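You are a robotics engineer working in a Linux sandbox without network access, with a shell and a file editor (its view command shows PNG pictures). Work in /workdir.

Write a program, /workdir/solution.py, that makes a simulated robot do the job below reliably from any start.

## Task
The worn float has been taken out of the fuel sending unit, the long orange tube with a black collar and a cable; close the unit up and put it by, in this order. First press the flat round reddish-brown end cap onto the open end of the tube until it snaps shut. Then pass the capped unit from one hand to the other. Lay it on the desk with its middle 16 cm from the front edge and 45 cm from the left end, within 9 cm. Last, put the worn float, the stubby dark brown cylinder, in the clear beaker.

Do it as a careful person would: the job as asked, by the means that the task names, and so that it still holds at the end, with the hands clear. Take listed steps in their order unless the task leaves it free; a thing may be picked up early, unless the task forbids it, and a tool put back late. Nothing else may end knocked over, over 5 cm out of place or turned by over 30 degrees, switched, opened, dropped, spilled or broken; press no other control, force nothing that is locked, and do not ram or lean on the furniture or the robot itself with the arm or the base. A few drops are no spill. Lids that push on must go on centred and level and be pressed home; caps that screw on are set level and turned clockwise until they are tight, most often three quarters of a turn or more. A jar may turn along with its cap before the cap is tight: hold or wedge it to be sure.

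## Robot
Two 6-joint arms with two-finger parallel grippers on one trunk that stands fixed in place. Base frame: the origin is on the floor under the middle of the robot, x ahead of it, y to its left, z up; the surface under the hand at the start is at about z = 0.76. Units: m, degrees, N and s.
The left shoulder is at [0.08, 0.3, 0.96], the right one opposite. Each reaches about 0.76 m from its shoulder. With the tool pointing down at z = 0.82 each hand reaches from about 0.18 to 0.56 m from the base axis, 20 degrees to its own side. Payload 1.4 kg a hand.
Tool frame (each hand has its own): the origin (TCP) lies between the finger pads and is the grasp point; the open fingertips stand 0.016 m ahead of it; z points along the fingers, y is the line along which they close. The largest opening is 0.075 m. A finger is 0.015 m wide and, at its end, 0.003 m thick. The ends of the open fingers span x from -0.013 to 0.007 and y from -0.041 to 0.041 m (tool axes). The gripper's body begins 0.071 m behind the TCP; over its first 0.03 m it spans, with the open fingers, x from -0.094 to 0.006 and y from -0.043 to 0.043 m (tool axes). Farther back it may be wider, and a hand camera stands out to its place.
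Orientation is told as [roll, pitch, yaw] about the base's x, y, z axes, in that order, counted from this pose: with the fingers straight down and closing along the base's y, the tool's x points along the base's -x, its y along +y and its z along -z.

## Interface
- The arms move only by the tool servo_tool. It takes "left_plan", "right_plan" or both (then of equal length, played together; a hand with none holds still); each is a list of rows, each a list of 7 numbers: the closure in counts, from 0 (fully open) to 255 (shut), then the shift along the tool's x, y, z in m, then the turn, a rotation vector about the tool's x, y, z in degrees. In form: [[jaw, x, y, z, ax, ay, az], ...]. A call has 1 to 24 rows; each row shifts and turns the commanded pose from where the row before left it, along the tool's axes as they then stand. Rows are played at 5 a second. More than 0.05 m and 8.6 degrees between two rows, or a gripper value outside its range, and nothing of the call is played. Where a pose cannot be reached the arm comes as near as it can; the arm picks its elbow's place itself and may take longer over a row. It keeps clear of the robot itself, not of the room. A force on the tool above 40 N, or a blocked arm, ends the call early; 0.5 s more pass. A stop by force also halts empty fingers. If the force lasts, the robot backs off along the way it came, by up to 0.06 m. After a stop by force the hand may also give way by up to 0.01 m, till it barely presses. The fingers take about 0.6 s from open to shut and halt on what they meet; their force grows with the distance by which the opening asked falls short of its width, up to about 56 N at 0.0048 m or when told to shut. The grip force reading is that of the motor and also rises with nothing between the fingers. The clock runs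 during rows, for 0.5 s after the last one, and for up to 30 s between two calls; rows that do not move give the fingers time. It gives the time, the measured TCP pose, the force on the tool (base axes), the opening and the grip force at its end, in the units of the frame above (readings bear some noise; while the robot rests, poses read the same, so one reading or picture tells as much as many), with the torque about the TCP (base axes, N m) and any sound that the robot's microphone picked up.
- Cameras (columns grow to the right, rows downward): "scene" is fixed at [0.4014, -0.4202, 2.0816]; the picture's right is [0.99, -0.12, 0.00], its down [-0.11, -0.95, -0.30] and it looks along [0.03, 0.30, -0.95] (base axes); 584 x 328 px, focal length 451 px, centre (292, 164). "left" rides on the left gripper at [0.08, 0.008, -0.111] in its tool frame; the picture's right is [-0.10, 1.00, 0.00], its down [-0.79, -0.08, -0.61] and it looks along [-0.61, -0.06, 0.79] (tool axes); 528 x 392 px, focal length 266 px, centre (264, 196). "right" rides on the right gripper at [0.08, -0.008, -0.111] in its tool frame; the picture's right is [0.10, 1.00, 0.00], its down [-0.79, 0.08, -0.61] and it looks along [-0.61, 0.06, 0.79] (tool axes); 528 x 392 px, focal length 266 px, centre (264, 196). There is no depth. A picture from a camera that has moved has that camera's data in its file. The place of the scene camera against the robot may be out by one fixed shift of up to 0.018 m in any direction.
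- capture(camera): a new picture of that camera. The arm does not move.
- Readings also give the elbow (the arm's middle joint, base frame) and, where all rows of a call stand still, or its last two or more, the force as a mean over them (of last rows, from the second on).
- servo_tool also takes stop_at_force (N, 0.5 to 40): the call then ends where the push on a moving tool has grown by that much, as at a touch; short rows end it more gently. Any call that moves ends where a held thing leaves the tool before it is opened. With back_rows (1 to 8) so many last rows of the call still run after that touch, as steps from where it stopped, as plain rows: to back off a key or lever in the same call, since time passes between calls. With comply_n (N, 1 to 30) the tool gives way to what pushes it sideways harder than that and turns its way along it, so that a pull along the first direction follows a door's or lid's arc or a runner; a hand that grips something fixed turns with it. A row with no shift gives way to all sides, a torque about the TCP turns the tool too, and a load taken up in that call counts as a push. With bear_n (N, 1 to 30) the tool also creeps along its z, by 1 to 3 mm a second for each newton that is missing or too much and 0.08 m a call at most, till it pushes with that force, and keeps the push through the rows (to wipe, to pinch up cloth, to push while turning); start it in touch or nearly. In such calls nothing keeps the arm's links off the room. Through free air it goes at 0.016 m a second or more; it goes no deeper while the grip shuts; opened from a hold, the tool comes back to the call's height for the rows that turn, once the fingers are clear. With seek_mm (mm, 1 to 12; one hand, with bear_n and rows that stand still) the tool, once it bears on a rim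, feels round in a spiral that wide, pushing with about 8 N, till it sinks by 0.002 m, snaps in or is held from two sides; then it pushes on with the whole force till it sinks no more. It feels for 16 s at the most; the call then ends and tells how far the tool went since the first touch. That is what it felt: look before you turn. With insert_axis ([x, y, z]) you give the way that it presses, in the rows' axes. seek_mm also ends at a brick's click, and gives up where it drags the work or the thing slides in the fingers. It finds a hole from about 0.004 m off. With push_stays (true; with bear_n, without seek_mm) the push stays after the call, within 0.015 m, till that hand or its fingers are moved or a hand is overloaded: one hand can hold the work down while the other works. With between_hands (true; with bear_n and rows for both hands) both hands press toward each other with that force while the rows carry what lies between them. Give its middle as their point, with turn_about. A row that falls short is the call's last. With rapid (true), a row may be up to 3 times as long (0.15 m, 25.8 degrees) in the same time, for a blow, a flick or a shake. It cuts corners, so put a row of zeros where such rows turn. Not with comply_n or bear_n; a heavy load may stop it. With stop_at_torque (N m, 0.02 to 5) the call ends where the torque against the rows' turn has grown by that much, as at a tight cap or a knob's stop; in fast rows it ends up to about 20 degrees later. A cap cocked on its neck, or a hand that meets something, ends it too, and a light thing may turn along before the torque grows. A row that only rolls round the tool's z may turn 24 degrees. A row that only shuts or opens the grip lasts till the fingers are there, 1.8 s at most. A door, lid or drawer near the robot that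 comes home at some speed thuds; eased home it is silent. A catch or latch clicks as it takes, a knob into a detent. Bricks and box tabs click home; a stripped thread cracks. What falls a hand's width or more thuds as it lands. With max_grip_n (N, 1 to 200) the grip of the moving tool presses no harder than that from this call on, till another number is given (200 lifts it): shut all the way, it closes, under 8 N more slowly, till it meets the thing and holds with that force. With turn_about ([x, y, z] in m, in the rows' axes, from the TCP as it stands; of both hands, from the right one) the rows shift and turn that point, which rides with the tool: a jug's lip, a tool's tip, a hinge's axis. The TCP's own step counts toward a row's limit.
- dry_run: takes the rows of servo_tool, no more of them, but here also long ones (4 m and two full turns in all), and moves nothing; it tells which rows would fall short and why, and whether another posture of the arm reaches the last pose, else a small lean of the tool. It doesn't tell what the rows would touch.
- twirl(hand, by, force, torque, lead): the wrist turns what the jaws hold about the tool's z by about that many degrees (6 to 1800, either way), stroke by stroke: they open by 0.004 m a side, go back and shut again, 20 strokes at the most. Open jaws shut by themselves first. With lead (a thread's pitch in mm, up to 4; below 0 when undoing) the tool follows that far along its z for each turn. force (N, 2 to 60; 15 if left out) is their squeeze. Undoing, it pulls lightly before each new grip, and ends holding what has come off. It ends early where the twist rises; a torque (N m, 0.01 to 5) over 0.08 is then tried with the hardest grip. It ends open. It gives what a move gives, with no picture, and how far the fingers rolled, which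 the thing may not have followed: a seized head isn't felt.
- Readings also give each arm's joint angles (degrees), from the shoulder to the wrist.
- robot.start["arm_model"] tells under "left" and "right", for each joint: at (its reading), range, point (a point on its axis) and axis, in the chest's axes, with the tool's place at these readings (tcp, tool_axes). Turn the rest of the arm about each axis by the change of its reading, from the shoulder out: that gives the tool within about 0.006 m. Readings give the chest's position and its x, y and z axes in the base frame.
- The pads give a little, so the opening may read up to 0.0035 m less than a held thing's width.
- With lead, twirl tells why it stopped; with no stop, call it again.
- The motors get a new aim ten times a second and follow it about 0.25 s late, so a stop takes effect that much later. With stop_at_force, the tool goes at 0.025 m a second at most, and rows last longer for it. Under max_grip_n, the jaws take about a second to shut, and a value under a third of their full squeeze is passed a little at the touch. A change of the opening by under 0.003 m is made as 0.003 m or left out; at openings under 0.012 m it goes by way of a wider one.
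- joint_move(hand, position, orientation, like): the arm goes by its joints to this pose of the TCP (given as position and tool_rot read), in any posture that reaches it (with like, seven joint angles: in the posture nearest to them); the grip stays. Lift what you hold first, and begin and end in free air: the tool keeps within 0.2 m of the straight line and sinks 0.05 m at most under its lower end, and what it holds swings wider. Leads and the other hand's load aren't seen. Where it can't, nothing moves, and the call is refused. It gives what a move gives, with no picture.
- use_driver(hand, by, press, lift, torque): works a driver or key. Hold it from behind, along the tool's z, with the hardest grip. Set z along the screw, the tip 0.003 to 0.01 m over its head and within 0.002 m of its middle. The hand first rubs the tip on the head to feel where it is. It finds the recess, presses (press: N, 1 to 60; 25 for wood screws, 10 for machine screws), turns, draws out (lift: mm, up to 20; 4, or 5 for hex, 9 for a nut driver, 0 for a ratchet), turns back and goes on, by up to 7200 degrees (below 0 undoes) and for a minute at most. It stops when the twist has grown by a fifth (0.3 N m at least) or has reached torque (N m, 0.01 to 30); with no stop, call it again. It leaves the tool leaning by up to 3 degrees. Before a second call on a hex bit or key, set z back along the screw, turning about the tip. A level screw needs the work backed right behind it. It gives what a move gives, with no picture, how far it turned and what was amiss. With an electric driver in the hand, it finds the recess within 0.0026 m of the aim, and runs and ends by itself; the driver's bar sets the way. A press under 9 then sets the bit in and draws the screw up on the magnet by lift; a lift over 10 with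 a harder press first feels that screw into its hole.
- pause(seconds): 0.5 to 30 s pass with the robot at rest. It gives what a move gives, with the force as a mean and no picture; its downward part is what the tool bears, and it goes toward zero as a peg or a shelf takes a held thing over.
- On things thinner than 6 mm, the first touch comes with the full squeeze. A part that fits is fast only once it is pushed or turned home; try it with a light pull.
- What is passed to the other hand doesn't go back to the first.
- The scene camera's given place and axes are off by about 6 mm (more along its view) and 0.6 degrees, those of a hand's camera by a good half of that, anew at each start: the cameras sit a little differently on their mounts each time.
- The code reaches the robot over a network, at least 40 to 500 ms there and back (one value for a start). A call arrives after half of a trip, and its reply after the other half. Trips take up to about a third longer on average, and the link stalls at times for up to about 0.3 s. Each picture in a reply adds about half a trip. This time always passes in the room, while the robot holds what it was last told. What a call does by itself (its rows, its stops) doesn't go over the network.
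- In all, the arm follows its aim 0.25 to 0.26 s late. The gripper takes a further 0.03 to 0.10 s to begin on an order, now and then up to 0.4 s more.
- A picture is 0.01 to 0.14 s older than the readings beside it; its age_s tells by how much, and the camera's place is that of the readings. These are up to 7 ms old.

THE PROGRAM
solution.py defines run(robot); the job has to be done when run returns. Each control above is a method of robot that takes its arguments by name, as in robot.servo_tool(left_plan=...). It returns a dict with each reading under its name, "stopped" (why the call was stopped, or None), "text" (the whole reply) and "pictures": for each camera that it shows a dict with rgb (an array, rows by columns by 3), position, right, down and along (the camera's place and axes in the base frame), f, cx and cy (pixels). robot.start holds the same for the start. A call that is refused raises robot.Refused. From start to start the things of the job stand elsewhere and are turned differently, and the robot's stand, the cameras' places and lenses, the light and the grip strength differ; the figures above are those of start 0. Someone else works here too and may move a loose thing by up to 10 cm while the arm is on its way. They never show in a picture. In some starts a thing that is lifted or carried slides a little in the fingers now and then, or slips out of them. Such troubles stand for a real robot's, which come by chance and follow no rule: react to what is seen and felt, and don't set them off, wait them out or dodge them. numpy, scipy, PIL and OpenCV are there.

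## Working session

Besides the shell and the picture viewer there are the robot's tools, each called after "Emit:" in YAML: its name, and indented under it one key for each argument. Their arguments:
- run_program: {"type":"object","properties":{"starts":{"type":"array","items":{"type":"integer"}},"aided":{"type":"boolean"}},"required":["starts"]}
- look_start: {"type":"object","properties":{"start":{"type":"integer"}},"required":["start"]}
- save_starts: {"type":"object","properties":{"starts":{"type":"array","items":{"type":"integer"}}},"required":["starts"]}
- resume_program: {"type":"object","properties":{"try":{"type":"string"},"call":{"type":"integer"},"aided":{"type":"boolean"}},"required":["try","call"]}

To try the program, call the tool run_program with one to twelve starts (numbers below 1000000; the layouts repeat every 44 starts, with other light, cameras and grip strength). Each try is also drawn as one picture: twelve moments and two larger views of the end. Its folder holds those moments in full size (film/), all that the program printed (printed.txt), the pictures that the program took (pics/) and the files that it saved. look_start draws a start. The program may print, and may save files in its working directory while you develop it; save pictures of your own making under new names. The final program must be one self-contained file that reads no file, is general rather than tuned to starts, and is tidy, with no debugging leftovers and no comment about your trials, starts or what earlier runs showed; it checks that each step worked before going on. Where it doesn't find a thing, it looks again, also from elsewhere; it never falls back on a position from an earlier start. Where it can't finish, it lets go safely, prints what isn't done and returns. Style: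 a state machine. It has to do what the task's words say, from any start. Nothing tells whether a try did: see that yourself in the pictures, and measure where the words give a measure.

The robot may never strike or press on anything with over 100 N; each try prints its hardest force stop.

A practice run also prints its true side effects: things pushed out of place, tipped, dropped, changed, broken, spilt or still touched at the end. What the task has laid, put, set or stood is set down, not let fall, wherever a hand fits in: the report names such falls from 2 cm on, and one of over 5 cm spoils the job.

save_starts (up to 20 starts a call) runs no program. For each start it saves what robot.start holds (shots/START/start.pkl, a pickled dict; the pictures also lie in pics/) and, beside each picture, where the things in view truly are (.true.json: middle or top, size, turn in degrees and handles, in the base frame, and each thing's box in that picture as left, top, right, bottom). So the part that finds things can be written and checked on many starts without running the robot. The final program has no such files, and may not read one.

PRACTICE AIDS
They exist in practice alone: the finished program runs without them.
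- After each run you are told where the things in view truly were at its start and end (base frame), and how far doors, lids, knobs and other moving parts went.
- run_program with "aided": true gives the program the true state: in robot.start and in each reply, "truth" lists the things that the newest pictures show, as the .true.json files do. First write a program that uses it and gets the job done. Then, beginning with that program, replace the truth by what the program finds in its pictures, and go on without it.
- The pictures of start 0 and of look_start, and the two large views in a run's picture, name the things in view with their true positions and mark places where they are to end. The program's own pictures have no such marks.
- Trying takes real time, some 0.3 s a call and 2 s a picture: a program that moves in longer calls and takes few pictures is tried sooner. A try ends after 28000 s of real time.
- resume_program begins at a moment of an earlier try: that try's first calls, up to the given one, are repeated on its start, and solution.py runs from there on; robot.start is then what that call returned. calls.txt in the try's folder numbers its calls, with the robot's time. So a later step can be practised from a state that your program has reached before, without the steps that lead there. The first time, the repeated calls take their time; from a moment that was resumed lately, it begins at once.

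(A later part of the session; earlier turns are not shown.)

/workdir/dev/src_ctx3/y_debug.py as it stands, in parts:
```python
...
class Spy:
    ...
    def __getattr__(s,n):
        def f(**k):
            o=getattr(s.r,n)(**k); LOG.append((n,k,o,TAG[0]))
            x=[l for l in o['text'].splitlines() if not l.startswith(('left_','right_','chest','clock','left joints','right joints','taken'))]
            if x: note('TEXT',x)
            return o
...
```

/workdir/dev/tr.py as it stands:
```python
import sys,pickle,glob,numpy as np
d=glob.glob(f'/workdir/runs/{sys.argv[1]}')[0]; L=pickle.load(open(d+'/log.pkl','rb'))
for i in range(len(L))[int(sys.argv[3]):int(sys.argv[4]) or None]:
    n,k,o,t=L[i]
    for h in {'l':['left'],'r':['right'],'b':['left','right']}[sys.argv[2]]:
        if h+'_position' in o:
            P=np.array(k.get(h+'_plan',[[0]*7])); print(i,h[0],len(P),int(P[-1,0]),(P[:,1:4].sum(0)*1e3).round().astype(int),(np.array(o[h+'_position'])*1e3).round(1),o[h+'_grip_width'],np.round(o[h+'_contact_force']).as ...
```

Emit:
run_program:
  starts: [4,7,21]

```text
start 4: the program ran to its end; ended at 234 s after 126 calls; force stops 0; side effects: none; picture: runs/026_start4/film.png
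truly, at the start (base frame, m): fuel sending unit middle [0.454, 0.222, 0.794], turned -157.0 degrees; desk front top [0.459, -0.285, 0.76], turned -88.0 degrees; old sender float middle [0.369, -0.056, 0.775], turned 43.0 degrees; lab beaker middle [0.504, -0.112, 0.807], turned 105.0 degrees; sender connector middle [0.358, 0.179, 0.767], turned 69.0 degrees; connector latch middle [0.342, 0.169, 0.767], turned to -0.0 degrees (shut 0.0, open 14.0); sender cable middle [0.518, 0.141, 0.782]; sender end cap middle [0.45, -0.035, 0.765], turned -88.0 degrees; fuse dish middle [0.721, -0.341, 0.77], turned -88.0 degrees; fuel gauge tester middle [0.727, -0.195, 0.795], turned -88.0 degrees; test probe middle [0.613, -0.018, 0.768], turned 110.0 degrees; test probe middle [0.639, -0.025, 0.768], turned 106.0 degrees; tester battery middle [0.767, -0.149, 0.796], turned -88.0 degrees; black lead plug middle [0.708, 0.026, 0.797], turned -68.0 degrees
truly, at the end (base frame, m): fuel sending unit middle [0.476, 0.077, 0.795], turned -166.0 degrees; desk front top [0.459, -0.285, 0.76], turned -88.0 degrees; old sender float middle [0.497, -0.118, 0.779], turned 4.0 degrees; lab beaker middle [0.504, -0.111, 0.807], turned 106.0 degrees
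truly, parts that move: connector latch turns from 0 (shut) to 14 (open) degrees: -0 at the start, -0 to -0 on the way, -0 at the end; multimeter dial turns from 0 (shut) to 135 (open) degrees: 0 at the start, 0 to 0 on the way, 0 at the end; tester switch turns from -10 (shut) to 10 (open) degrees: -10 at the start, -10 to -10 on the way, -10 at the end; fuel gauge needle turns from 0 (shut) to 100 (open) degrees: -0 at the start, -0 to -0 on the way, -0 at the end

start 7: the program ran to its end; ended at 231 s after 158 calls; force stops 1, the hardest at 40 N; side effects: none; picture: runs/026_start7/film.png
truly, at the start (base frame, m): fuel sending unit middle [0.414, 0.185, 0.794], turned -156.0 degrees; desk front top [0.431, -0.322, 0.76], turned -86.0 degrees; old sender float middle [0.367, -0.228, 0.775], turned -114.0 degrees; lab beaker middle [0.459, -0.217, 0.807], turned 136.0 degrees; sender connector middle [0.318, 0.139, 0.767], turned 70.0 degrees; connector latch middle [0.302, 0.128, 0.767], turned to -0.0 degrees (shut 0.0, open 14.0); sender cable middle [0.479, 0.105, 0.782]; sender end cap middle [0.416, -0.073, 0.765], turned -86.0 degrees; fuse holder cap middle [0.671, -0.279, 0.821], turned -86.0 degrees; tester switch middle [0.669, -0.239, 0.814], turned to -10.0 degrees (shut -10.0, open 10.0); fuel gauge tester middle [0.696, -0.226, 0.795], turned -86.0 degrees; fuse dish middle [0.695, -0.371, 0.77], turned -86.0 degrees; test probe middle [0.578, -0.051, 0.768], turned 111.0 degrees; test probe middle [0.605, -0.058, 0.768], turned 107.0 degrees; tester battery middle [0.736, -0.178, 0.796], turned -86.0 degrees; red lead plug middle [0.692, -0.035, 0.797], turned -66.0 degrees
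truly, at the end (base frame, m): fuel sending unit middle [0.449, 0.095, 0.794], turned 114.0 degrees; desk front top [0.431, -0.322, 0.76], turned -86.0 degrees; old sender float middle [0.46, -0.218, 0.779], turned -115.0 degrees; lab beaker middle [0.459, -0.216, 0.807], turned 135.0 degrees
truly, parts that move: connector latch turns from 0 (shut) to 14 (open) degrees: -0 at the start, -0 to -0 on the way, -0 at the end; tester switch turns from -10 (shut) to 10 (open) degrees: -10 at the start, -10 to -10 on the way, -10 at the end; multimeter dial turns from 0 (shut) to 135 (open) degrees: 0 at the start, 0 to 0 on the way, 0 at the end; caliper slider slides from 0 (shut) to 150 (open) mm: 0 at the start, 0 to 0 on the way, 0 at the end; caliper case lid turns from 0 (shut) to 115 (open) degrees: -0 at the start, -0 to -0 on the way, -0 at the end
take_unit: a move was stopped (stopped in row 1 (left hand): the force on the tool passed its limit at 40 N (the readings are from after the stop); the commanded pose is now the measured one)

start 21: the program ran to its end; ended at 156 s after 113 calls; force stops 8, the hardest at 43 N; side effects: sender is still touched; picture: runs/026_start21/film.png
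truly, at the start (base frame, m): fuel sending unit middle [0.258, 0.427, 0.794], turned -128.0 degrees; desk front top [0.575, 0.03, 0.76], turned -50.0 degrees; old sender float middle [0.47, 0.257, 0.775], turned 138.0 degrees; lab beaker middle [0.434, 0.085, 0.807], turned 71.0 degrees; sender cable middle [0.357, 0.403, 0.782]; sender end cap middle [0.413, 0.22, 0.765], turned -50.0 degrees; test probe middle [0.53, 0.335, 0.768], turned 148.0 degrees; test probe middle [0.555, 0.345, 0.768], turned 144.0 degrees; keyboard middle [0.483, 0.215, 0.669], turned -49.0 degrees; black lead plug middle [0.577, 0.428, 0.797], turned -30.0 degrees; red lead plug middle [0.612, 0.416, 0.797], turned -30.0 degrees; multimeter dial middle [0.616, 0.465, 0.801], turned to 0.0 degrees (shut 0.0, open 135.0); keyboard tray middle [0.565, 0.179, 0.648], slid to 0.0 (shut 0.0, open 0.28); test lead middle [0.609, 0.478, 0.764]; multimeter middle [0.623, 0.478, 0.78], turned -30.0 degrees; test lead middle [0.626, 0.489, 0.766]
truly, at the end (base frame, m): fuel sending unit middle [0.256, 0.431, 0.794], turned 154.0 degrees; desk front top [0.575, 0.03, 0.76], turned -50.0 degrees; old sender float middle [0.47, 0.257, 0.775], turned 138.0 degrees; lab beaker middle [0.434, 0.085, 0.807], turned 71.0 degrees; sender cable middle [0.355, 0.413, 0.785]; sender connector middle [0.211, 0.332, 0.767], turned 111.0 degrees; sender end cap middle [0.4, 0.223, 0.765], turned -52.0 degrees; test probe middle [0.53, 0.335, 0.768], turned 148.0 degrees; test probe middle [0.555, 0.345, 0.768], turned 144.0 degrees; red lead plug middle [0.612, 0.416, 0.797], turned -30.0 degrees; test lead middle [0.609, 0.478, 0.764]; multimeter dial middle [0.616, 0.465, 0.801], turned to 0.0 degrees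 (shut 0.0, open 135.0); multimeter middle [0.623, 0.478, 0.78], turned -30.0 degrees; test lead middle [0.626, 0.489, 0.766]
truly, parts that move: multimeter dial turns from 0 (shut) to 135 (open) degrees: 0 at the start, 0 to 0 on the way, 0 at the end; keyboard tray slides from 0 (shut) to 280 (open) mm: 0 at the start, 0 to 0 on the way, 0 at the end; caliper slider slides from 0 (shut) to 150 (open) mm: 0 at the start, 0 to 0 on the way, 0 at the end; tester switch turns from -10 (shut) to 10 (open) degrees: -10 at the start, -10 to -10 on the way, -10 at the end
take_unit: the unit is nowhere within reach
take_unit: a move was stopped (stopped in row 2 (left hand): the force on the tool passed its limit at 40 N (the readings are from after the stop); the commanded pose is now the measured one)
recover: a move was stopped (stopped in row 4 (left hand): the force on the tool passed its limit at 41 N (the readings are from after the stop); the commanded pose is now the measured one)
recover: a move was stopped (stopped in row 4 (left hand): the force on the tool passed its limit at 42 N (the readings are from after the stop); the commanded pose is now the measured one)
recover: a move was stopped (stopped in row 4 (left hand): the force on the tool passed its limit at 42 N (the readings are from after the stop); the commanded pose is now the measured one)
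recover: a move was stopped (stopped in row 4 (left hand): the force on the tool passed its limit at 41 N (the readings are from after the stop); the commanded pose is now the measured one)
recover: a move was stopped (stopped in row 4 (left hand): the force on the tool passed its limit at 43 N (the readings are from after the stop); the commanded pose is now the measured one)
recover: a move was stopped (stopped in row 3 (left hand): the force on the tool passed its limit at 41 N (the readings are from after the stop); the commanded pose is now the measured one)
Not done: press the cap onto the tube
Not done: pass the unit to the other hand
Not done: lay the unit at its place
Not done: put the float in the beaker
```

```bash
cd /workdir && cut -c1-200 runs/026_start7/notes.txt | sed -n '1,200p' | grep -v "scan\|mount" | head -90; cut -c1-170 runs/026_start21/notes.txt | head -40
```

```text
[0] STATE survey
[7] goal [0.441 0.035 0.76 ]
[7] STATE take_cap
[10] close cap <[417. -72.6 768.5] [ 0.014 -0.014 -1. ] 0.79> [ -0.1 -14. -1.3]
[12] close cap <[418.6 -71.9 767.4] [ 0.021 -0.007 -1. ] 0.83> [ 1.6 0.7 -1.1]
[14] close cap <[418.2 -71. 768.3] [-0.016 -0.015 -1. ] 0.83> [-0.388 0.82 0.964]
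[22] cap in right 0.0436 <[2.5 0.4 9. ] [0.4 0.001 0.917] 0.93> was <[2.9 1.6 8. ] [0.399 0.002 0.917] 0.83>
[23] STATE take_unit
[26] close unit <[500.7 191.1 796. ] [-0.997 -0.029 -0.07 ] 0.81> [ 3.7 0.7 -2.6]
[28] close unit <[501.7 184.5 795. ] [-0.997 -0.024 -0.066] 0.82> [ 1. -6.6 -1. ]
[30] close unit <[501.5 182. 795.1] [-0.998 -0.023 -0.066] 0.92> [-0.2 -2.5 0.2]
[31] TEXT ['stops so far: 1, the hardest at 40 N', 'stopped in row 1 (left hand): the force on the tool passed its limit at 40 N (the readings are from after the stop); the commanded pose is now the m
[32] TEXT ['stops so far: 1, the hardest at 40 N']
[32] SETBACK a move was stopped (stopped in row 1 (left hand): the force on the tool passed its limit at 40 N (the readings are from after the stop); the commanded pose is now the measured one)
[32] STATE recover
[33] TEXT ['stops so far: 1, the hardest at 40 N']
[34] TEXT ['stops so far: 1, the hardest at 40 N']
[35] TEXT ['stops so far: 1, the hardest at 40 N']
[36] TEXT ['stops so far: 1, the hardest at 40 N']
[36] STATE take_unit
[37] TEXT ['stops so far: 1, the hardest at 40 N']
[38] TEXT ['stops so far: 1, the hardest at 40 N']
[39] close unit <[504.2 190.7 793.5] [-0.999 -0.019 -0.043] 0.86> [ 2.7 8.7 -1.6]
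[40] TEXT ['stops so far: 1, the hardest at 40 N']
[41] close unit <[501.9 184.1 794.2] [-0.998 -0.023 -0.065] 0.86> [-2.3 -6.6 0.7]
[42] TEXT ['stops so far: 1, the hardest at 40 N']
[43] close unit <[501.6 181.8 795. ] [-0.998 -0.023 -0.066] 0.88> [-0.2 -2.3 0.8]
[44] TEXT ['stops so far: 1, the hardest at 40 N']
[45] TEXT ['stops so far: 1, the hardest at 40 N']
[46] TEXT ['stops so far: 1, the hardest at 40 N']
[47] TEXT ['stops so far: 1, the hardest at 40 N']
[48] TEXT ['stops so far: 1, the hardest at 40 N']
[49] TEXT ['stops so far: 1, the hardest at 40 N']
[50] TEXT ['stops so far: 1, the hardest at 40 N']
[51] unit in left 0.0426 <[-58.5 -0.9 5.9] [ 0.981 -0.005 -0.196] 0.53> was <[-57.5 0.6 4.5] [ 0.977 -0.002 -0.214] 0.88>
[51] STATE brace_unit
[51] brace <[380. 75. 976.] [ 0.419 0.726 -0.545] 1.00>
[52] TEXT ['stops so far: 1, the hardest at 40 N']
[53] TEXT ['stops so far: 1, the hardest at 40 N']
[54] TEXT ['stops so far: 1, the hardest at 40 N']
[55] TEXT ['stops so far: 1, the hardest at 40 N']
[56] TEXT ['stops so far: 1, the hardest at 40 N']
[56] STATE line_up_cap
[57] TEXT ['stops so far: 1, the hardest at 40 N']
[58] TEXT ['stops so far: 1, the hardest at 40 N']
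[59] cap in right 0.0434 <[ 2. 0.4 10.2] [0.401 0.006 0.916] 0.75> was <[2.5 0.4 9. ] [0.4 0.001 0.917] 0.93>
[59] mouth <[ 385.4 90.2 1003.6] [ 0.43 0.64 -0.637] 0.81> moved [-31.8 2.8 -1.8] off [-31.4 2. 67.1] [ 6.4 -3. ]
[60] TEXT ['stops so far: 1, the hardest at 40 N']
[61] TEXT ['stops so far: 1, the hardest at 40 N']
[62] TEXT ['stops so far: 1, the hardest at 40 N']
[63] cap in right 0.0434 <[ 1.8 0.8 10.6] [0.389 0.002 0.921] 0.80> was <[ 2. 0.4 10.2] [0.401 0.006 0.916] 0.75>
[63] mouth <[ 384.7 89. 1003.8] [ 0.442 0.653 -0.615] 0.92> moved [ 0.8 -0.2 -1.2] off [ 0. -1.1 27.5] [-1. -0.1]
[63] STATE press_cap
[64] TEXT ['stops so far: 1, the hardest at 40 N']
[65] TEXT ['stops so far: 1, the hardest at 40 N']
[66] TEXT ['stops so far: 1, the hardest at 40 N']
[67] TEXT ['stops so far: 1, the hardest at 40 N']
[68] TEXT ['stops so far: 1, the hardest at 40 N']
[68] trimmed 0.014 [ 0.555 -0.236 0.307]
[69] mouth <[ 384.2 89.3 1003. ] [ 0.44 0.656 -0.614] 0.84> moved [0.6 0.6 0.5] off [ 1.1 1.3 14.6] [0.1 0.5]
[70] TEXT ['stops so far: 1, the hardest at 40 N']
[71] TEXT ['stops so far: 1, the hardest at 40 N']
[72] TEXT ['stops so far: 1, the hardest at 40 N']
[73] TEXT ['stops so far: 1, the hardest at 40 N']
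[74] TEXT ['stops so far: 1, the hardest at 40 N']
[74] trimmed 0.004 [-0.249 0.513 0.477]
[75] TEXT ['stops so far: 1, the hardest at 40 N']
[75] push 3 [466.2 223.6 856.8] [ 373.1 71.5 1015.2]
[76] TEXT ['stops so far: 1, the hardest at 40 N']
[76] push 6 [465. 222.6 856.8] [ 371.4 72. 1013.7]
[77] TEXT ['stops so far: 1, the hardest at 40 N']
[77] push 9 [465. 221.4 857.4] [ 371.4 72. 1013.4]
[78] TEXT ['stops so far: 1, the hardest at 40 N']
[78] push 12 [464.7 220.4 858.1] [ 371.2 72. 1012.7]
[79] TEXT ['stops so far: 1, the hardest at 40 N']
[79] push 15 [464.4 219.6 858.6] [ 370.9 72.2 1012.3]
[80] TEXT ['heard: snap', 'stops so far: 1, the hardest at 40 N']
[80] push 18 [462.5 217.8 859.8] [ 371. 72.1 1013.7] heard: snap
[82] TEXT ['stops so far: 1, the hardest at 40 N']
[83] TEXT ['stops so far: 1, the hardest at 40 N']
[84] TEXT ['stops so far: 1, the hardest at 40 N']
[85] capped <[ 379.6 78.2 1009.8] [ 0.416 0.674 -0.611] 0.61> <[ 375.7 72.7 1009.6] [ 0.452 0.684 -0.573] 0.56> <[ 376.2 80.7 1010.7] [ 0.423 0.664 -0.616] 0.80>
[86] TEXT ['stops so far: 1, the hardest at 40 N']
[86] STATE hand_over
[87] unit in left 0.0426 <[-61.7 -2.6 4.2] [ 0.996 0.011 -0.086] 0.54> was <[-58.5 -0.9 5.9] [ 0.981 -0.005 -0.196] 0.53>
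[87] pass [0.457 0.07 0.958] [0.412 0.068 0.957]
[88] TEXT ['stops so far: 1, the hardest at 40 N']
[89] TEXT ['stops so far: 1, the hardest at 40 N']
[90] TEXT ['stops so far: 1, the hardest at 40 N']
[91] TEXT ['stops so far: 1, the hardest at 40 N']
[0] STATE survey
[1] mount [-1.2 4.1 0.6] 0.8462
[2] mount [-1.5 0.8 3.8] 0.7308
[19] scan cap <[421.5 216.1 769.8] [-0. -0. -1.] 0.60>
[19] scan float <[479.5 254.1 790. ] [-0. -0. -1.] 0.71>
[19] scan beaker <[441.5 86.1 854. ] [-0. -0. -1.] 1.02>
[19] goal [0.357 0.337 0.76 ]
[19] STATE take_cap
[22] close cap <[405.8 241.8 780.8] [-0.01 0.048 -0.999] 0.81> [-15.7 25.6 11. ]
[24] close cap <[405.8 236.2 779.1] [-0.021 0.038 -0.999] 0.82> [ 0. -5.5 -1.7]
[26] close cap <[410.1 232.1 777.9] [-0.022 0.051 -0.998] 0.83> [ 4.3 -4.2 -1.2]
[35] cap in right 0.0437 <[-0.5 0.1 13.1] [0.627 0.069 0.776] 0.86> was <[-0.2 -1. 12. ] [0.641 0.053 0.766] 0.83>
[36] STATE take_unit
[49] SETBACK the unit is nowhere within reach
[49] STATE recover
[53] STATE take_unit
[58] close unit <[329.9 496.4 798.1] [-0.77 -0.63 -0.099] 0.88> [-2.8 30.4 0.4]
[60] close unit <[328.2 494. 797.9] [-0.77 -0.631 -0.098] 0.84> [-1.7 -2.5 -0.2]
[62] close unit <[327.2 492.5 798. ] [-0.77 -0.631 -0.096] 0.86> [-1. -1.5 0.1]
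[69] TEXT ['stops so far: 1, the hardest at 40 N', 'stopped in row 2 (left hand): the force on the tool passed its limit at 40 N (the readings are from after the stop); t
[70] TEXT ['stops so far: 1, the hardest at 40 N']
[70] SETBACK a move was stopped (stopped in row 2 (left hand): the force on the tool passed its limit at 40 N (the readings are from after the stop); the commanded pose i
[70] STATE recover
[71] TEXT ['stops so far: 1, the hardest at 40 N']
[72] TEXT ['stops so far: 1, the hardest at 40 N']
[73] TEXT ['stops so far: 1, the hardest at 40 N']
[74] TEXT ['stops so far: 2, the hardest at 41 N', 'stopped in row 4 (left hand): the force on the tool passed its limit at 41 N (the readings are from after the stop); t
[75] TEXT ['stops so far: 2, the hardest at 41 N']
[75] SETBACK a move was stopped (stopped in row 4 (left hand): the force on the tool passed its limit at 41 N (the readings are from after the stop); the commanded pose i
[75] STATE recover
[76] TEXT ['stops so far: 2, the hardest at 41 N']
[77] TEXT ['stops so far: 2, the hardest at 41 N']
[78] TEXT ['stops so far: 2, the hardest at 41 N']
[79] TEXT ['stops so far: 3, the hardest at 42 N', 'stopped in row 4 (left hand): the force on the tool passed its limit at 42 N (the readings are from after the stop); t
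[80] TEXT ['stops so far: 3, the hardest at 42 N']
[80] SETBACK a move was stopped (stopped in row 4 (left hand): the force on the tool passed its limit at 42 N (the readings are from after the stop); the commanded pose i
[80] STATE recover
[81] TEXT ['stops so far: 3, the hardest at 42 N']
[82] TEXT ['stops so far: 3, the hardest at 42 N']
[83] TEXT ['stops so far: 3, the hardest at 42 N']
```

```bash
cd /workdir && sed -i "s/'taken'))/'taken','stops so far'))/" src/y_debug.py; python3 dev/tr.py 026_start7 l 23 56; echo; python3 dev/tr.py 026_start21 l 0 80; python3 dev/show.py 3 0 0 528 392 0.8 026_start7:28,30,43 026_start21:6,19,62
```

```text
23 l 1 0 [0 0 0] [221.1 530.4 959.3] 0.075 [-1 -3 -1] [-55  11  97  72  90   0]
24 l 1 0 [0 0 0] [221.1 530.5 959.3] 0.075 [-1 -2 -2] [-55  11  97  72  90   0]
25 l 12 0 [   6 -323   90] [398.9 232.6 928.4] 0.075 [ 1 -1  4] [  4   9 107  45  76   6]
27 l 3 0 [ 0 -3 87] [423.9 204.2 849.8] 0.075 [0 2 2] [  8  22 110  29  78  13]
29 l 2 0 [-5 -8 41] [435.  189.7 811.7] 0.075 [-7  2  1] [ 10  29 110  23  79  14]
31 l 1 0 [ 1 -3 30] [442.9 182.2 788.5] 0.075 [ 4  0 -1] [ 11  33 108  20  79  15]
32 l 1 0 [0 0 0] [443.  182.7 788.4] 0.075 [1 1 0] [ 11  33 108  20  79  15]
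33 l 1 0 [0 0 0] [443.  182.7 788.4] 0.075 [1 0 1] [ 11  33 108  20  79  15]
34 l 1 0 [0 0 0] [443.  182.7 788.4] 0.075 [ 0 -1  1] [ 11  33 108  20  79  15]
35 l 3 0 [0 1 0] [443.  182.7 788.4] 0.075 [0 0 2] [ 11  33 108  20  79  15]
36 l 4 0 [  0   0 -50] [430.6 194.1 831.4] 0.075 [ 4 -1  0] [ 10  26 109  27  79  14]
37 l 1 0 [0 0 0] [430.6 194.1 831.3] 0.075 [ 3 -2 -2] [ 10  26 109  27  79  14]
38 l 5 0 [  1  -2 -95] [403.4 217.  922. ] 0.075 [ 0 -1  0] [  7  12 105  46  78  11]
40 l 3 0 [-2  8 83] [428.9 206.  849.4] 0.075 [-2  2  2] [  8  24 107  32  78  12]
42 l 2 0 [ 3 -5 42] [435.9 189.  812.2] 0.075 [-1  0  3] [ 10  29 109  23  79  15]
44 l 1 0 [-5 -4 29] [445.7 179.6 788.2] 0.075 [-5  2  2] [ 11  34 108  19  79  16]
45 l 1 0 [6 2 3] [445.7 179.4 787.8] 0.0749 [1 1 5] [ 11  34 108  19  80  16]
46 l 1 0 [1 0 1] [445.3 179.6 787.7] 0.0749 [-1  1  6] [ 11  34 108  19  79  16]
47 l 1 255 [0 0 0] [445.2 177.9 783.6] 0.043 [-2  0  4] [ 12  34 109  18  79  16]
48 l 1 255 [0 0 0] [445.2 178.  783.7] 0.0426 [-2  2  4] [ 12  34 109  18  79  16]
49 l 4 255 [-17 -14 -33] [436.3 179.8 799.3] 0.0426 [ 4 -1 -6] [ 11  32 108  24  79  16]
50 l 6 255 [-24 -25 -84] [437.7 180.  889.1] 0.0426 [ 0  0 -5] [11 24 98 42 79 16]
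52 l 18 255 [-39  23 -26] [468.  227.1 908.2] 0.0426 [-5 -2 -3] [-6 45 69 76 60 56]
53 l 3 255 [-10   4   8] [467.3 230.5 900.2] 0.0426 [-7  0 -2] [-6 46 69 75 62 56]
54 l 6 255 [-27   8  47] [469.  229.2 858.6] 0.0426 [-1  0  3] [-6 48 74 66 61 56]
55 l 1 255 [-1  0  2] [468.4 227.7 856.7] 0.0426 [-2 -1  2] [-6 48 75 66 60 56]

0 l 1 0 [0 0 0] [240.2 312.1 872.9] 0.075 [-2  1 -1] [  0 -52 164  29  90 -15]
3 l 1 0 [0 0 0] [328.7 318.3 948.1] 0.075 [-4 -2 -4] [ -2 -27 139  29  89 -16]
4 l 1 0 [0 0 0] [329.  318.3 948.1] 0.075 [-3 -1 -2] [ -2 -27 139  29  89 -16]
5 l 13 0 [ 26 221 -32] [221.9 526.6 961.1] 0.075 [-2 -4 -3] [-55  11  97  72  90   0]
6 l 2 0 [0 0 0] [221.8 526.9 961. ] 0.075 [-2 -3 -2] [-55  11  97  72  90   0]
8 l 6 0 [ -48 -134  -53] [ 344.6  463.5 1021.3] 0.075 [-4 -2 -2] [-30   9  85  71  90   0]
10 l 6 0 [   6 -142   -2] [ 387.2  328.8 1021.3] 0.075 [-4  0 -2] [-5  9 85 71 90  0]
12 l 6 0 [   6 -142   -2] [ 370.3  187.1 1021.1] 0.075 [0 2 0] [20  9 85 71 90  0]
14 l 6 0 [   6 -142   -2] [ 293.    69.6 1019.9] 0.075 [0 0 1] [45  9 85 71 90  0]
16 l 16 0 [ 25 443  -7] [ 248.7  567.  1020. ] 0.075 [-2 -4 -2] [-55   8  86  70  90   0]
18 l 4 0 [60  0 50] [222.5 531.5 963.3] 0.075 [-1  0  1] [-55  11  96  72  90   0]
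20 l 1 0 [0 0 0] [222.4 531.4 963.2] 0.075 [0 0 1] [-55  11  96  72  90   0]
21 l 1 0 [0 0 0] [222.4 531.3 963.2] 0.075 [0 0 2] [-55  11  96  72  90   0]
23 l 1 0 [0 0 0] [222.3 531.3 963.2] 0.075 [0 0 2] [-55  11  96  72  90   0]
25 l 1 0 [0 0 0] [222.4 531.3 963.2] 0.075 [0 0 2] [-55  11  96  72  90   0]
27 l 1 0 [0 0 0] [222.4 531.3 963.2] 0.075 [0 0 1] [-55  11  96  72  90   0]
28 l 1 0 [0 0 0] [222.4 531.3 963.2] 0.075 [0 1 2] [-55  11  96  72  90   0]
29 l 1 0 [0 0 0] [222.4 531.3 963.2] 0.075 [0 0 1] [-55  11  96  72  90   0]
30 l 1 0 [0 0 0] [222.4 531.3 963.2] 0.075 [0 0 2] [-55  11  96  72  90   0]
31 l 1 0 [0 0 0] [222.4 531.3 963.2] 0.075 [0 0 1] [-55  11  96  72  90   0]
32 l 1 0 [0 0 0] [222.4 531.3 963.2] 0.075 [0 0 1] [-55  11  96  72  90   0]
33 l 1 0 [0 0 0] [222.4 531.3 963.2] 0.075 [0 1 2] [-55  11  96  72  90   0]
34 l 1 0 [0 0 0] [222.4 531.3 963.2] 0.075 [ 0 -1  1] [-55  11  96  72  90   0]
36 l 1 0 [0 0 0] [222.4 531.3 963.2] 0.075 [-1  0  1] [-55  11  96  72  90   0]
37 l 1 0 [0 0 0] [222.4 531.3 963.2] 0.075 [0 0 1] [-55  11  96  72  90   0]
38 l 2 0 [0 0 0] [222.4 531.3 963.2] 0.075 [0 0 2] [-55  11  96  72  90   0]
40 l 6 0 [ -48 -134  -53] [ 344.6  461.8 1020.4] 0.075 [-5 -2 -4] [-30   9  85  71  90   0]
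42 l 6 0 [   6 -142   -2] [ 386.9  327.7 1019.7] 0.075 [-6  0 -4] [-5  8 86 71 90  0]
44 l 6 0 [   6 -142   -2] [ 367.1  187.8 1020.1] 0.075 [-3  2 -2] [20  8 86 71 90  0]
46 l 6 0 [   6 -142   -2] [ 293.2   67.9 1020.3] 0.075 [-2  3 -2] [45  9 85 71 90  0]
48 l 16 0 [ 25 443  -7] [ 249.8  568.9 1020.1] 0.075 [-2 -3 -2] [-55   8  86  70  90   0]
50 l 1 0 [0 0 0] [ 249.9  568.9 1020.1] 0.075 [-2 -3 -4] [-55   8  86  70  90   0]
51 l 1 0 [0 0 0] [ 249.9  568.9 1020.1] 0.075 [-2 -3 -3] [-55   8  86  70  90   0]
52 l 3 0 [ 1 -1  0] [ 250.2  568.5 1020.1] 0.075 [-2 -2 -1] [-55   8  86  70  90   0]
53 l 4 0 [  0   0 -50] [ 242.9  557.3 1064.9] 0.075 [ 1  1 -1] [-55   8  75  82  90   0]
54 l 1 0 [0 0 0] [ 242.6  557.3 1064.9] 0.075 [ 0 -1 -2] [-55   8  75  82  90   0]
55 l 5 0 [ 53   1 100] [219.7 529.5 964.6] 0.075 [ 0 -1  1] [-55  11  96  72  90   0]
57 l 6 0 [ 65 -66  35] [234.  438.4 928. ] 0.075 [1 3 1] [-50 -12 128  52  73  -9]
59 l 3 0 [-10  21  83] [260.1 459.4 850.3] 0.075 [-1  1  3] [-49   0 137  28  73  -6]
61 l 2 0 [ 3  1 39] [274.1 457.5 813.7] 0.075 [-2  0  3] [-46   7 139  17  74  -3]
63 l 1 0 [ 2 -1 29] [282.8 455.5 789.1] 0.075 [-2  1  7] [-44  13 140  10  74  -2]
64 l 1 0 [-3 -1  1] [282.8 455.5 789.2] 0.075 [-2 -1  6] [-44  13 140  10  74  -2]
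65 l 1 0 [0 0 2] [282.8 455.5 789.2] 0.075 [-2  0  4] [-44  13 140  10  74  -2]
66 l 1 255 [0 0 0] [283.5 455.7 787.1] 0.0432 [-2  1  2] [-44  13 140  10  74  -2]
67 l 1 255 [0 0 0] [283.5 455.7 787.1] 0.043 [-1  0  2] [-44  13 140  10  74  -2]
68 l 3 255 [-17 -11 -30] [282.8 455.4 792. ] 0.043 [  7   4 -28] [-44  12 140  12  74  -2]
69 l 6 255 [-28 -25 -83] [282.9 457.  788.2] 0.043 [ 0  0 -8] [-44  13 140  10  75  -2]
70 l 1 0 [0 0 0] [283.4 456.5 788. ] 0.043 [ 2  1 -5] [-44  13 140  10  75  -1]
71 l 1 0 [0 0 0] [283.4 456.5 787.9] 0.043 [ 1  1 -6] [-44  13 140  10  75  -1]
72 l 1 0 [0 0 0] [283.4 456.5 787.8] 0.043 [ 2  1 -7] [-44  13 140  10  75  -1]
73 l 3 255 [ 0 -1  1] [283.6 456.1 787.8] 0.043 [ 1  1 -6] [-44  13 140  10  75  -1]
74 l 4 255 [ -1   0 -50] [282.4 457.7 788.2] 0.043 [ 0  0 -8] [-44  12 141   9  75  -1]
75 l 1 0 [0 0 0] [283.  456.8 787.8] 0.043 [ 1  0 -7] [-44  12 141   9  75  -1]
76 l 1 0 [0 0 0] [283.  456.8 787.6] 0.043 [ 1  1 -5] [-44  13 141   9  75  -1]
77 l 1 0 [0 0 0] [283.  456.8 787.6] 0.043 [ 1  0 -7] [-44  13 141   9  75  -1]
78 l 3 255 [ 0 -1  1] [283.3 456.4 787.5] 0.043 [ 1  0 -6] [-44  13 141   9  75  -1]
79 l 4 255 [ -1   0 -50] [282.  458.2 788.8] 0.043 [  1  -1 -10] [-44  12 142   8  75  -1]Traceback (most recent call last):
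  File "/workdir/dev/show.py", line 8, in <module>
    rgb=L[c][2]['pictures'][L[c][1]['camera']]['rgb'][y0:y1,x0:x1,::-1]/255
                            ~~~~~~~^^^^^^^^^^
KeyError: 'camera'
```

View /workdir/v/m.png

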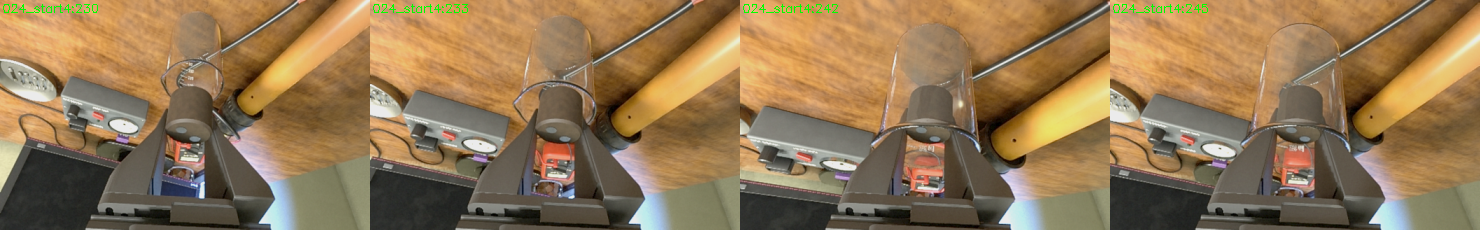

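```bash
cd /workdir && python3 dev/show.py 3 0 0 584 392 0.9 026_start7:30,43 026_start21:62,7,9,17
```

```text
(no output)
```

View /workdir/v/m.png

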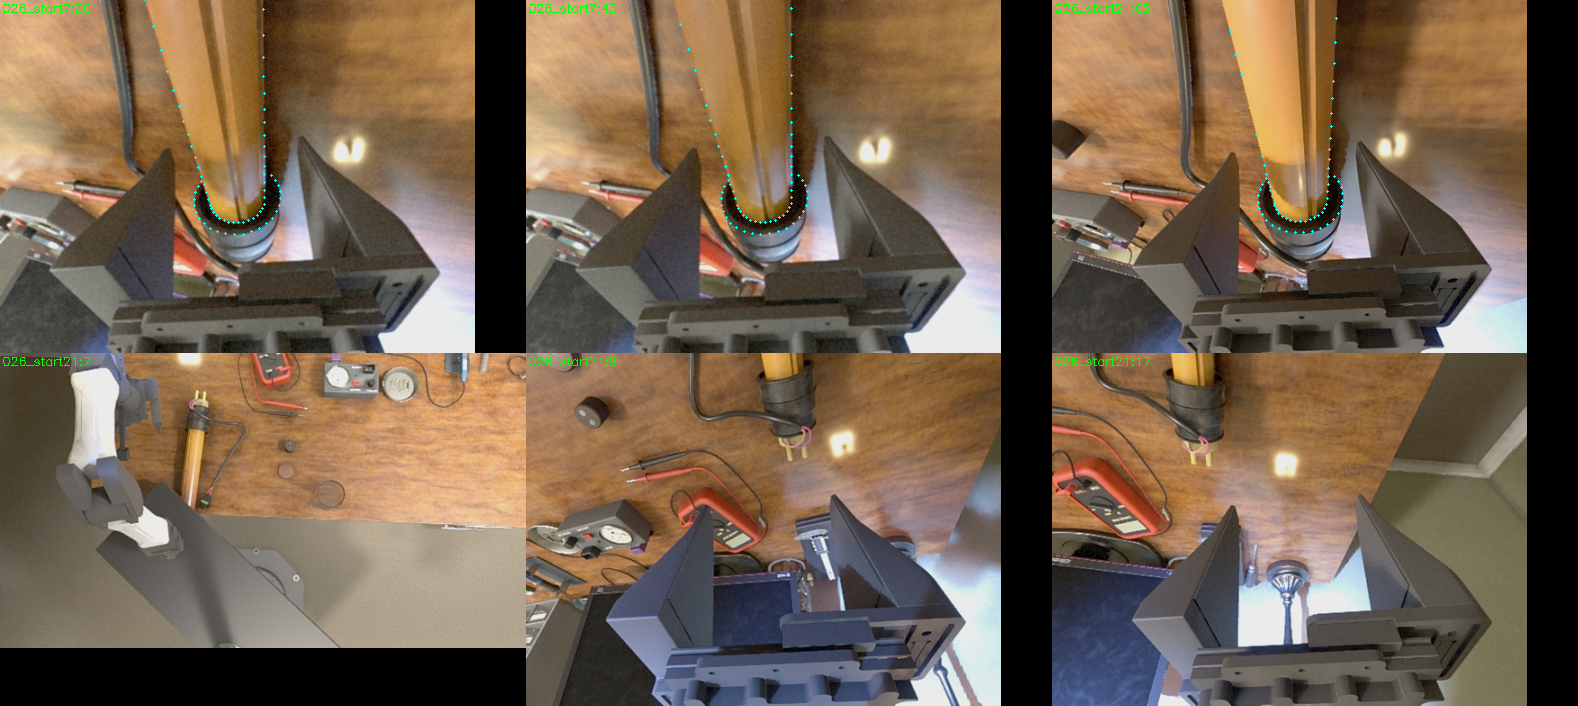

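View /workdir/runs/026_start21/film.png

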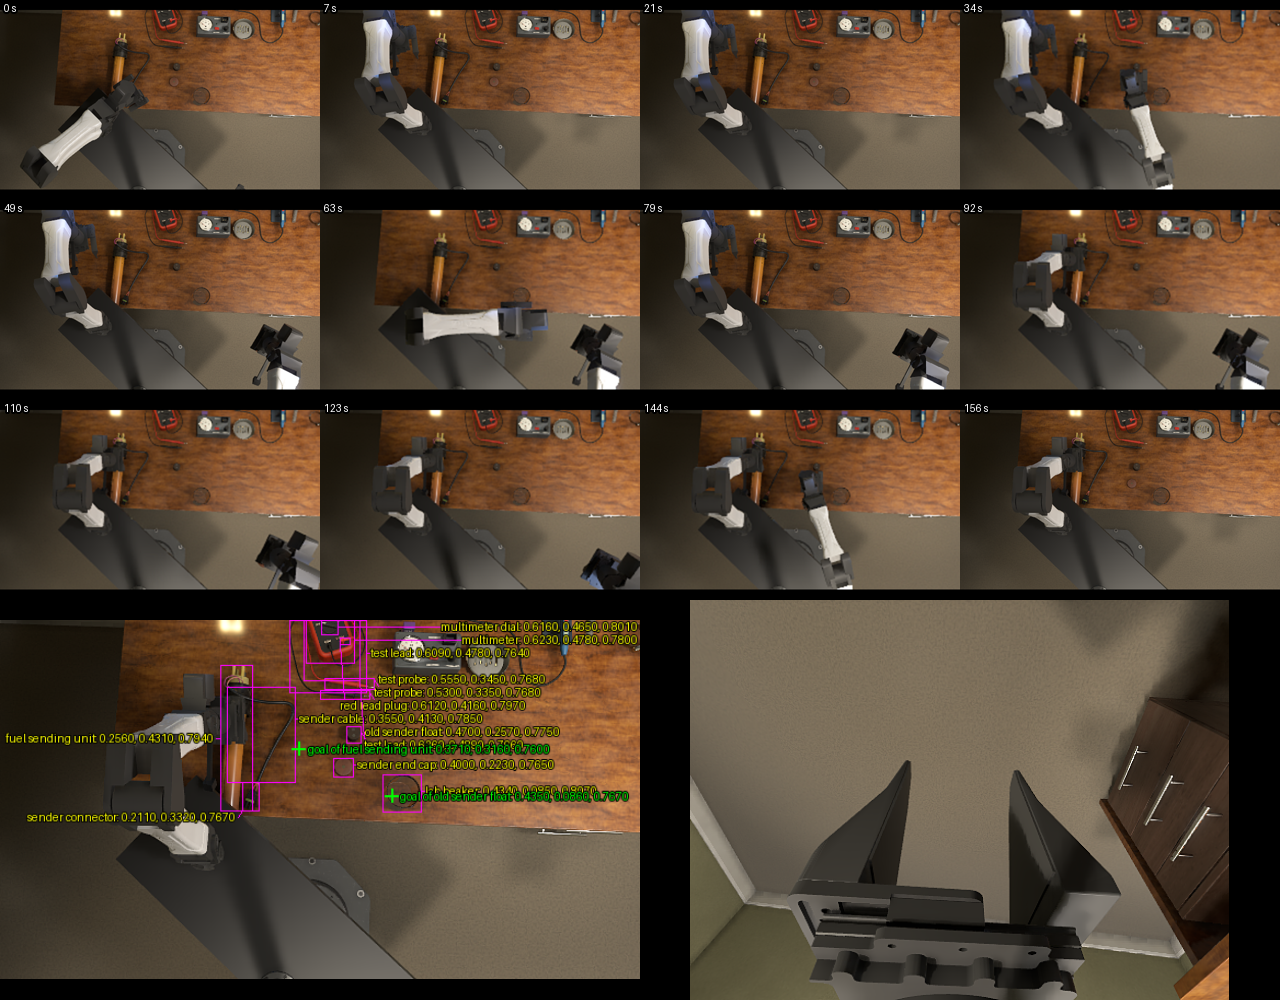

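```bash
cd /workdir && grep -v "stops so far" runs/026_start7/notes.txt | sed -n '/STATE hand_over/,$p' | cut -c1-200; echo; sed -n '/STATE line_up/,$p' runs/026_start4/notes.txt | cut -c1-200
```

```text
[86] STATE hand_over
[87] unit in left 0.0426 <[-61.7 -2.6 4.2] [ 0.996 0.011 -0.086] 0.54> was <[-58.5 -0.9 5.9] [ 0.981 -0.005 -0.196] 0.53>
[87] pass [0.457 0.07 0.958] [0.412 0.068 0.957]
[92] unit in left 0.0426 <[-63.4 -2.7 3.7] [ 0.997 0.012 -0.078] 0.51> was <[-61.7 -2.6 4.2] [ 0.996 0.011 -0.086] 0.54>
[95] unit by right 0.09 <[517.1 98.7 957.2] [-0.992 -0.12 -0.029] 0.70> [-3.6 16.2 1.9]
[98] unit by right 0.045 <[517.5 97.4 958.7] [-0.994 -0.106 -0.026] 0.60> [ 0.4 -1.3 1.5]
[107] STATE lay_unit
[108] unit in right 0.0426 <[-102.1 2.1 35. ] [ 0.907 -0.017 -0.42 ] 0.89> was <[-105.1 0.9 36.6] [ 0.926 -0.005 -0.377] 0.60>
[108] lay [0.438 0.075 0.791] 13.5 -30
[110] unit in right 0.0426 <[-100.1 0.5 38.2] [ 0.789 0.061 -0.611] 0.84> was <[-102.1 2.1 35. ] [ 0.907 -0.017 -0.42 ] 0.89>
[113] lower [ 5.4 5.5 24.8] 0.0058 [-1.8, -2.3, 6.9]
[114] lower [ 8.1 9.1 24.6] 0.0116 [-3.7, -4.5, 7.3]
[115] lower [10.8 11.9 24.6] 0.0176 [-4.5, -5.5, 8.4]
[116] lower [14. 15.6 24.3] 0.0233 [-4.9, -6.5, 9.5]
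[119] STATE check_unit
[121] scan unit <[530.9 107.2 797.7] [-0.996 -0.035 -0.079] 0.61>
[121] scan float <[ 371.1 -216.6 790. ] [-0. -0. -1.] 0.42>
[121] scan beaker <[ 455.1 -198.6 854. ] [-0. -0. -1.] 1.05>
[121] laid [ 8.1 69.3 31.2]
[121] STATE take_float
[124] close float <[ 372.3 -228.8 780. ] [ 0.048 0. -0.999] 0.92> [ 1.2 -12.2 -10. ]
[127] close float <[ 372.5 -227.2 782.1] [ 0.041 -0.003 -0.999] 0.95> [0.2 1.6 2. ]
[129] close float <[ 372. -225.7 783.2] [ 0.036 -0.006 -0.999] 0.86> [-0.5 1.5 1.1]
[136] float in right 0.0307 <[-5.7 0.7 7.1] [0.318 0.009 0.948] 0.83> was <[-3.2 0.4 5.6] [ 0.323 -0.009 0.946] 0.86>
[136] STATE put_float
[138] close beaker <[ 458.1 -215.2 852.8] [ 0.04 -0.024 -0.999] 0.73> [ 3. -16.6 -1.2]
[140] close beaker <[ 458. -216.8 852.8] [ 0.022 -0.024 -0.999] 0.72> [-0.1 -1.5 -0.1]
[146] close beaker <[ 459.3 -215.6 852.4] [ 0.026 -0.025 -0.999] 0.64> [ 1.3 1.1 -0.4]

[41] STATE line_up_cap
[43] cap in right 0.0432 <[-3.5 0.9 12. ] [ 0.525 -0.005 0.851] 0.82> was <[-3.6 0.5 11.7] [ 0.529 -0.004 0.849] 0.93>
[43] mouth <[376.6 78.1 971.8] [ 0.274 0.782 -0.56 ] 0.95> moved [2.5 4.2 3.9] off [ 2.5 4.4 73.1] [ 1. -1.5]
[46] cap in right 0.0432 <[-3.5 1.1 12.2] [ 0.526 -0.004 0.85 ] 0.82> was <[-3.5 0.9 12. ] [ 0.525 -0.005 0.851] 0.82>
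[46] mouth <[376.7 78.2 972.8] [ 0.273 0.782 -0.56 ] 0.94> moved [-0.9 -0. -0.4] off [-0.9 0.5 30.4] [ 0. -0.1]
[46] STATE press_cap
[49] trimmed 0.014 [-0.424 0.088 0.077]
[50] mouth <[377.4 78.8 971.5] [ 0.271 0.792 -0.548] 0.66> moved [ 0.6 -0.5 1.4] off [ 0.7 -1.1 15.5] [-0.8 -0.2]
[52] trimmed 0.004 [ 0.051 -0.434 -0.22 ]
[53] push 3 [435.6 241.6 852.9] [369.4 55.9 976.5]
[54] push 6 [435.3 240.9 853.6] [369.2 56.1 976.7]
[55] push 9 [434.8 240. 854.3] [368.9 56.3 976.6]
[56] push 12 [434.7 239.3 854.9] [368.7 56.6 976.8]
[57] push 15 [434.6 238.7 855.2] [368. 56.8 976.7]
[58] push 18 [434.1 238. 855.7] [367.9 57. 977. ]
[59] TEXT ['heard: snap']
[59] push 21 [433.4 236.6 856.3] [367.8 57.2 976.7] heard: snap
[64] capped <[373.3 66.3 978.1] [ 0.274 0.783 -0.559] 0.79> <[372.3 61.6 977. ] [ 0.276 0.822 -0.499] 0.63> <[372.5 68.3 981.3] [ 0.27 0.783 -0.56 ] 0.82>
[65] STATE hand_over
[66] unit in left 0.0428 <[-62.2 -1. 3.8] [ 0.995 -0.006 -0.097] 0.56> was <[-57.7 -0.2 5.4] [ 0.977 0. -0.213] 0.66>
[66] pass [0.457 0.069 0.957] [0.412 0.068 0.957]
[71] unit in left 0.0428 <[-63. -0.9 3.4] [ 0.996 -0.005 -0.094] 0.58> was <[-62.2 -1. 3.8] [ 0.995 -0.006 -0.097] 0.56>
[73] unit by right 0.09 <[511.4 88.9 954.5] [-0.99 -0.143 0.011] 0.74> [-3.8 4.4 0. ]
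[75] unit by right 0.045 <[512.8 87.6 954.7] [-0.991 -0.134 0.013] 0.62> [ 1.4 -1.3 0.2]
[82] STATE lay_unit
[83] unit in right 0.0426 <[-101.4 5.1 36.8] [ 0.911 -0.015 -0.411] 0.96> was <[-104.7 1. 34.6] [ 0.928 -0.002 -0.373] 0.62>
[83] lay [0.475 0.081 0.791] 12.0 -30
[85] unit in right 0.0426 <[-100.1 1.3 34.3] [ 0.874 0.004 -0.485] 0.61> was <[-101.4 5.1 36.8] [ 0.911 -0.015 -0.411] 0.96>
[87] lower [-0.9 -0.6 12.4] 0.0006 [-3.8, -3.0, 1.9]
[88] lower [ 0.3 0.3 11.4] 0.0056 [0.3, 0.2, 1.2]
[89] lower [ 1. 1.6 11.5] 0.0117 [1.5, -0.4, 0.6]
[90] lower [ 2.6 3. 11.3] 0.0175 [0.3, -1.6, 3.4]
[91] lower [ 4.1 3.9 10.7] 0.0229 [-5.8, -6.4, 8.0]
[94] STATE check_unit
[96] scan unit <[554.3 54.7 797.9] [-0.997 0.048 -0.062] 0.75>
[96] scan float <[370.5 -72.9 790. ] [-0. -0. -1.] 0.59>
[96] scan beaker <[ 504.5 -126.9 854. ] [-0. -0. -1.] 1.10>
[96] laid [-4.8 18. 32.7]
[96] STATE take_float
[99] close float <[367.5 -60. 781.8] [ 0.008 0.031 -0.999] 0.96> [-3. 12.9 -8.2]
[101] close float <[369.5 -58.2 783.6] [ 0.01 0.025 -1. ] 0.90> [2.1 1.8 1.8]
[103] close float <[371.4 -56.3 783.9] [ 0.001 0.019 -1. ] 0.82> [1.9 1.8 0.3]
[110] float in right 0.031 <[-6.4 1. 6.2] [0.345 0.033 0.938] 0.81> was <[-4.2 0.9 5.3] [0.343 0.019 0.939] 0.82>
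[110] STATE put_float
[112] close beaker <[ 503.1 -113.6 848.6] [ 0.021 0.046 -0.999] 0.83> [-1.3 13.2 -5.4]
[114] close beaker <[ 503.8 -110.8 849.6] [ 0.019 0.021 -1. ] 0.77> [0.7 2.9 1. ]
[118] close beaker <[ 504.8 -112.4 852.6] [ 0.015 0.021 -1. ] 0.71> [ 1. -1.6 2.9]
```

```bash
cd /workdir && python3 dev/show.py 4 0 0 528 392 0.72 026_start7:108,110 026_start4:83,85; python3 dev/tr.py 026_start7 r 100 122;  python3 dev/tr.py 026_start4 r 78 97
```

```text
100 r 1 0 [ 3  5 -6] [406.3  91.3 946.7] 0.075 [ 4  2 -2] [ 34  28 112 -24  55  64]
101 r 1 0 [-4  7 -1] [407.1  91.3 953.3] 0.075 [ 0  1 -3] [ 34  27 112 -24  55  64]
102 r 1 255 [0 0 0] [406.6  90.9 953.2] 0.043 [1 0 0] [ 34  26 112 -23  56  64]
103 r 1 255 [0 0 0] [406.6  90.7 953.2] 0.0426 [ 0  0 -1] [ 34  26 112 -23  56  64]
104 r 7 255 [-7 16  1] [407.3  90.3 953.7] 0.0426 [-1 -1  0] [ 34  26 112 -23  56  64]
105 r 1 0 [0 0 0] [407.3  90.4 953.8] 0.0426 [-2  0  0] [ 34  26 112 -23  56  64]
106 r 1 0 [0 0 0] [407.3  90.4 953.8] 0.0426 [-1 -1  0] [ 34  26 112 -23  56  64]
107 r 1 0 [0 0 0] [407.2  90.5 953.7] 0.0426 [-1 -2 -1] [ 34  26 112 -23  56  64]
109 r 13 255 [ 34 -89  79] [412.2  74.6 835.6] 0.0426 [-1  0  0] [39 39 93 13 76 38]
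111 r 5 255 [ 24 -26  46] [420.3  85.8 787.4] 0.0426 [ 1 -1  4] [ 43  43 107 -16  86  42]
112 r 1 255 [ 6 -7  0] [420.2  85.5 787.1] 0.0426 [-2 -2  4] [ 43  43 107 -16  86  42]
113 r 1 255 [ 3 -3  4] [420.4  85.8 786.9] 0.0426 [-2 -2  7] [ 43  43 107 -17  86  42]
114 r 1 255 [ 3 -3  4] [423.1  89.4 786.7] 0.0426 [-4 -4  7] [ 43  43 107 -19  86  42]
115 r 1 255 [ 3 -3  4] [425.8  92.2 786.7] 0.0426 [-4 -6  8] [ 43  44 107 -20  86  42]
116 r 1 255 [ 3 -3  4] [429.   95.9 786.4] 0.0426 [-5 -6 10] [ 43  45 107 -22  86  42]
117 r 8 255 [-17  18  -9] [429.8  95.9 787.8] 0.0426 [-1  0  2] [ 43  44 107 -22  86  42]
118 r 1 63 [0 0 0] [429.7 100.3 791.5] 0.0566 [-2 -1  2] [ 43  44 107 -23  86  42]
119 r 7 63 [   0    0 -140] [355.8  18.4 869.8] 0.0566 [ 4  4 -2] [ 41  14 132 -17  85  41]
120 r 20 63 [-191 -431 -252] [ 219.7 -526.8  958.8] 0.0566 [-3  6 -2] [-55  11  98  72  90   0]
78 r 1 255 [0 0 0] [402.9  78.9 952.7] 0.0426 [-2 -2  1] [ 33  26 112 -20  52  64]
79 r 7 255 [-8 26 -5] [403.6  78.5 953.7] 0.0426 [-3 -2 -4] [ 33  26 112 -20  52  64]
80 r 1 0 [0 0 0] [403.4  78.7 953.8] 0.0426 [-2  0 -3] [ 33  26 112 -20  52  64]
81 r 1 0 [0 0 0] [403.4  78.7 953.8] 0.0426 [ 0  0 -3] [ 33  26 112 -20  52  64]
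82 r 1 0 [0 0 0] [403.4  78.8 953.8] 0.0426 [-1  0 -3] [ 33  26 112 -20  52  64]
84 r 13 255 [ -7 -84 101] [450.6  77.1 841.1] 0.0426 [0 0 1] [37 45 81 20 75 37]
86 r 4 255 [ 19 -20  41] [450.8  82.7 792.7] 0.0426 [ 1 -1  0] [38 49 88  6 78 38]
87 r 1 255 [ 3 -3  5] [451.2  83.2 787.3] 0.0426 [-4 -3  2] [38 49 88  5 78 38]
88 r 1 255 [ 3 -3  5] [452.4  84.1 786.3] 0.0426 [0 0 1] [38 50 88  4 78 38]
89 r 1 255 [ 3 -3  5] [453.1  85.4 786.4] 0.0426 [2 0 1] [38 50 88  4 78 39]
90 r 1 255 [ 3 -3  5] [454.7  86.8 786.2] 0.0426 [ 0 -2  3] [38 50 88  3 78 39]
91 r 1 255 [ 3 -3  5] [456.2  87.7 785.6] 0.0426 [-6 -6  8] [38 50 88  2 78 39]
92 r 7 255 [  2   0 -14] [455.7  87.1 786.4] 0.0426 [-1 -2  1] [38 50 88  2 78 39]
93 r 1 63 [0 0 0] [455.5  91.5 789.9] 0.0565 [-2 -1  1] [38 50 88  2 78 39]
94 r 7 63 [   0    0 -140] [408.7  13.7 888.3] 0.0565 [ 3  3 -2] [ 34  23 108  10  76  36]
95 r 19 63 [-105 -468 -244] [ 222.  -528.7  960.3] 0.0565 [-2  6 -2] [-55  12  96  72  90   0]
```

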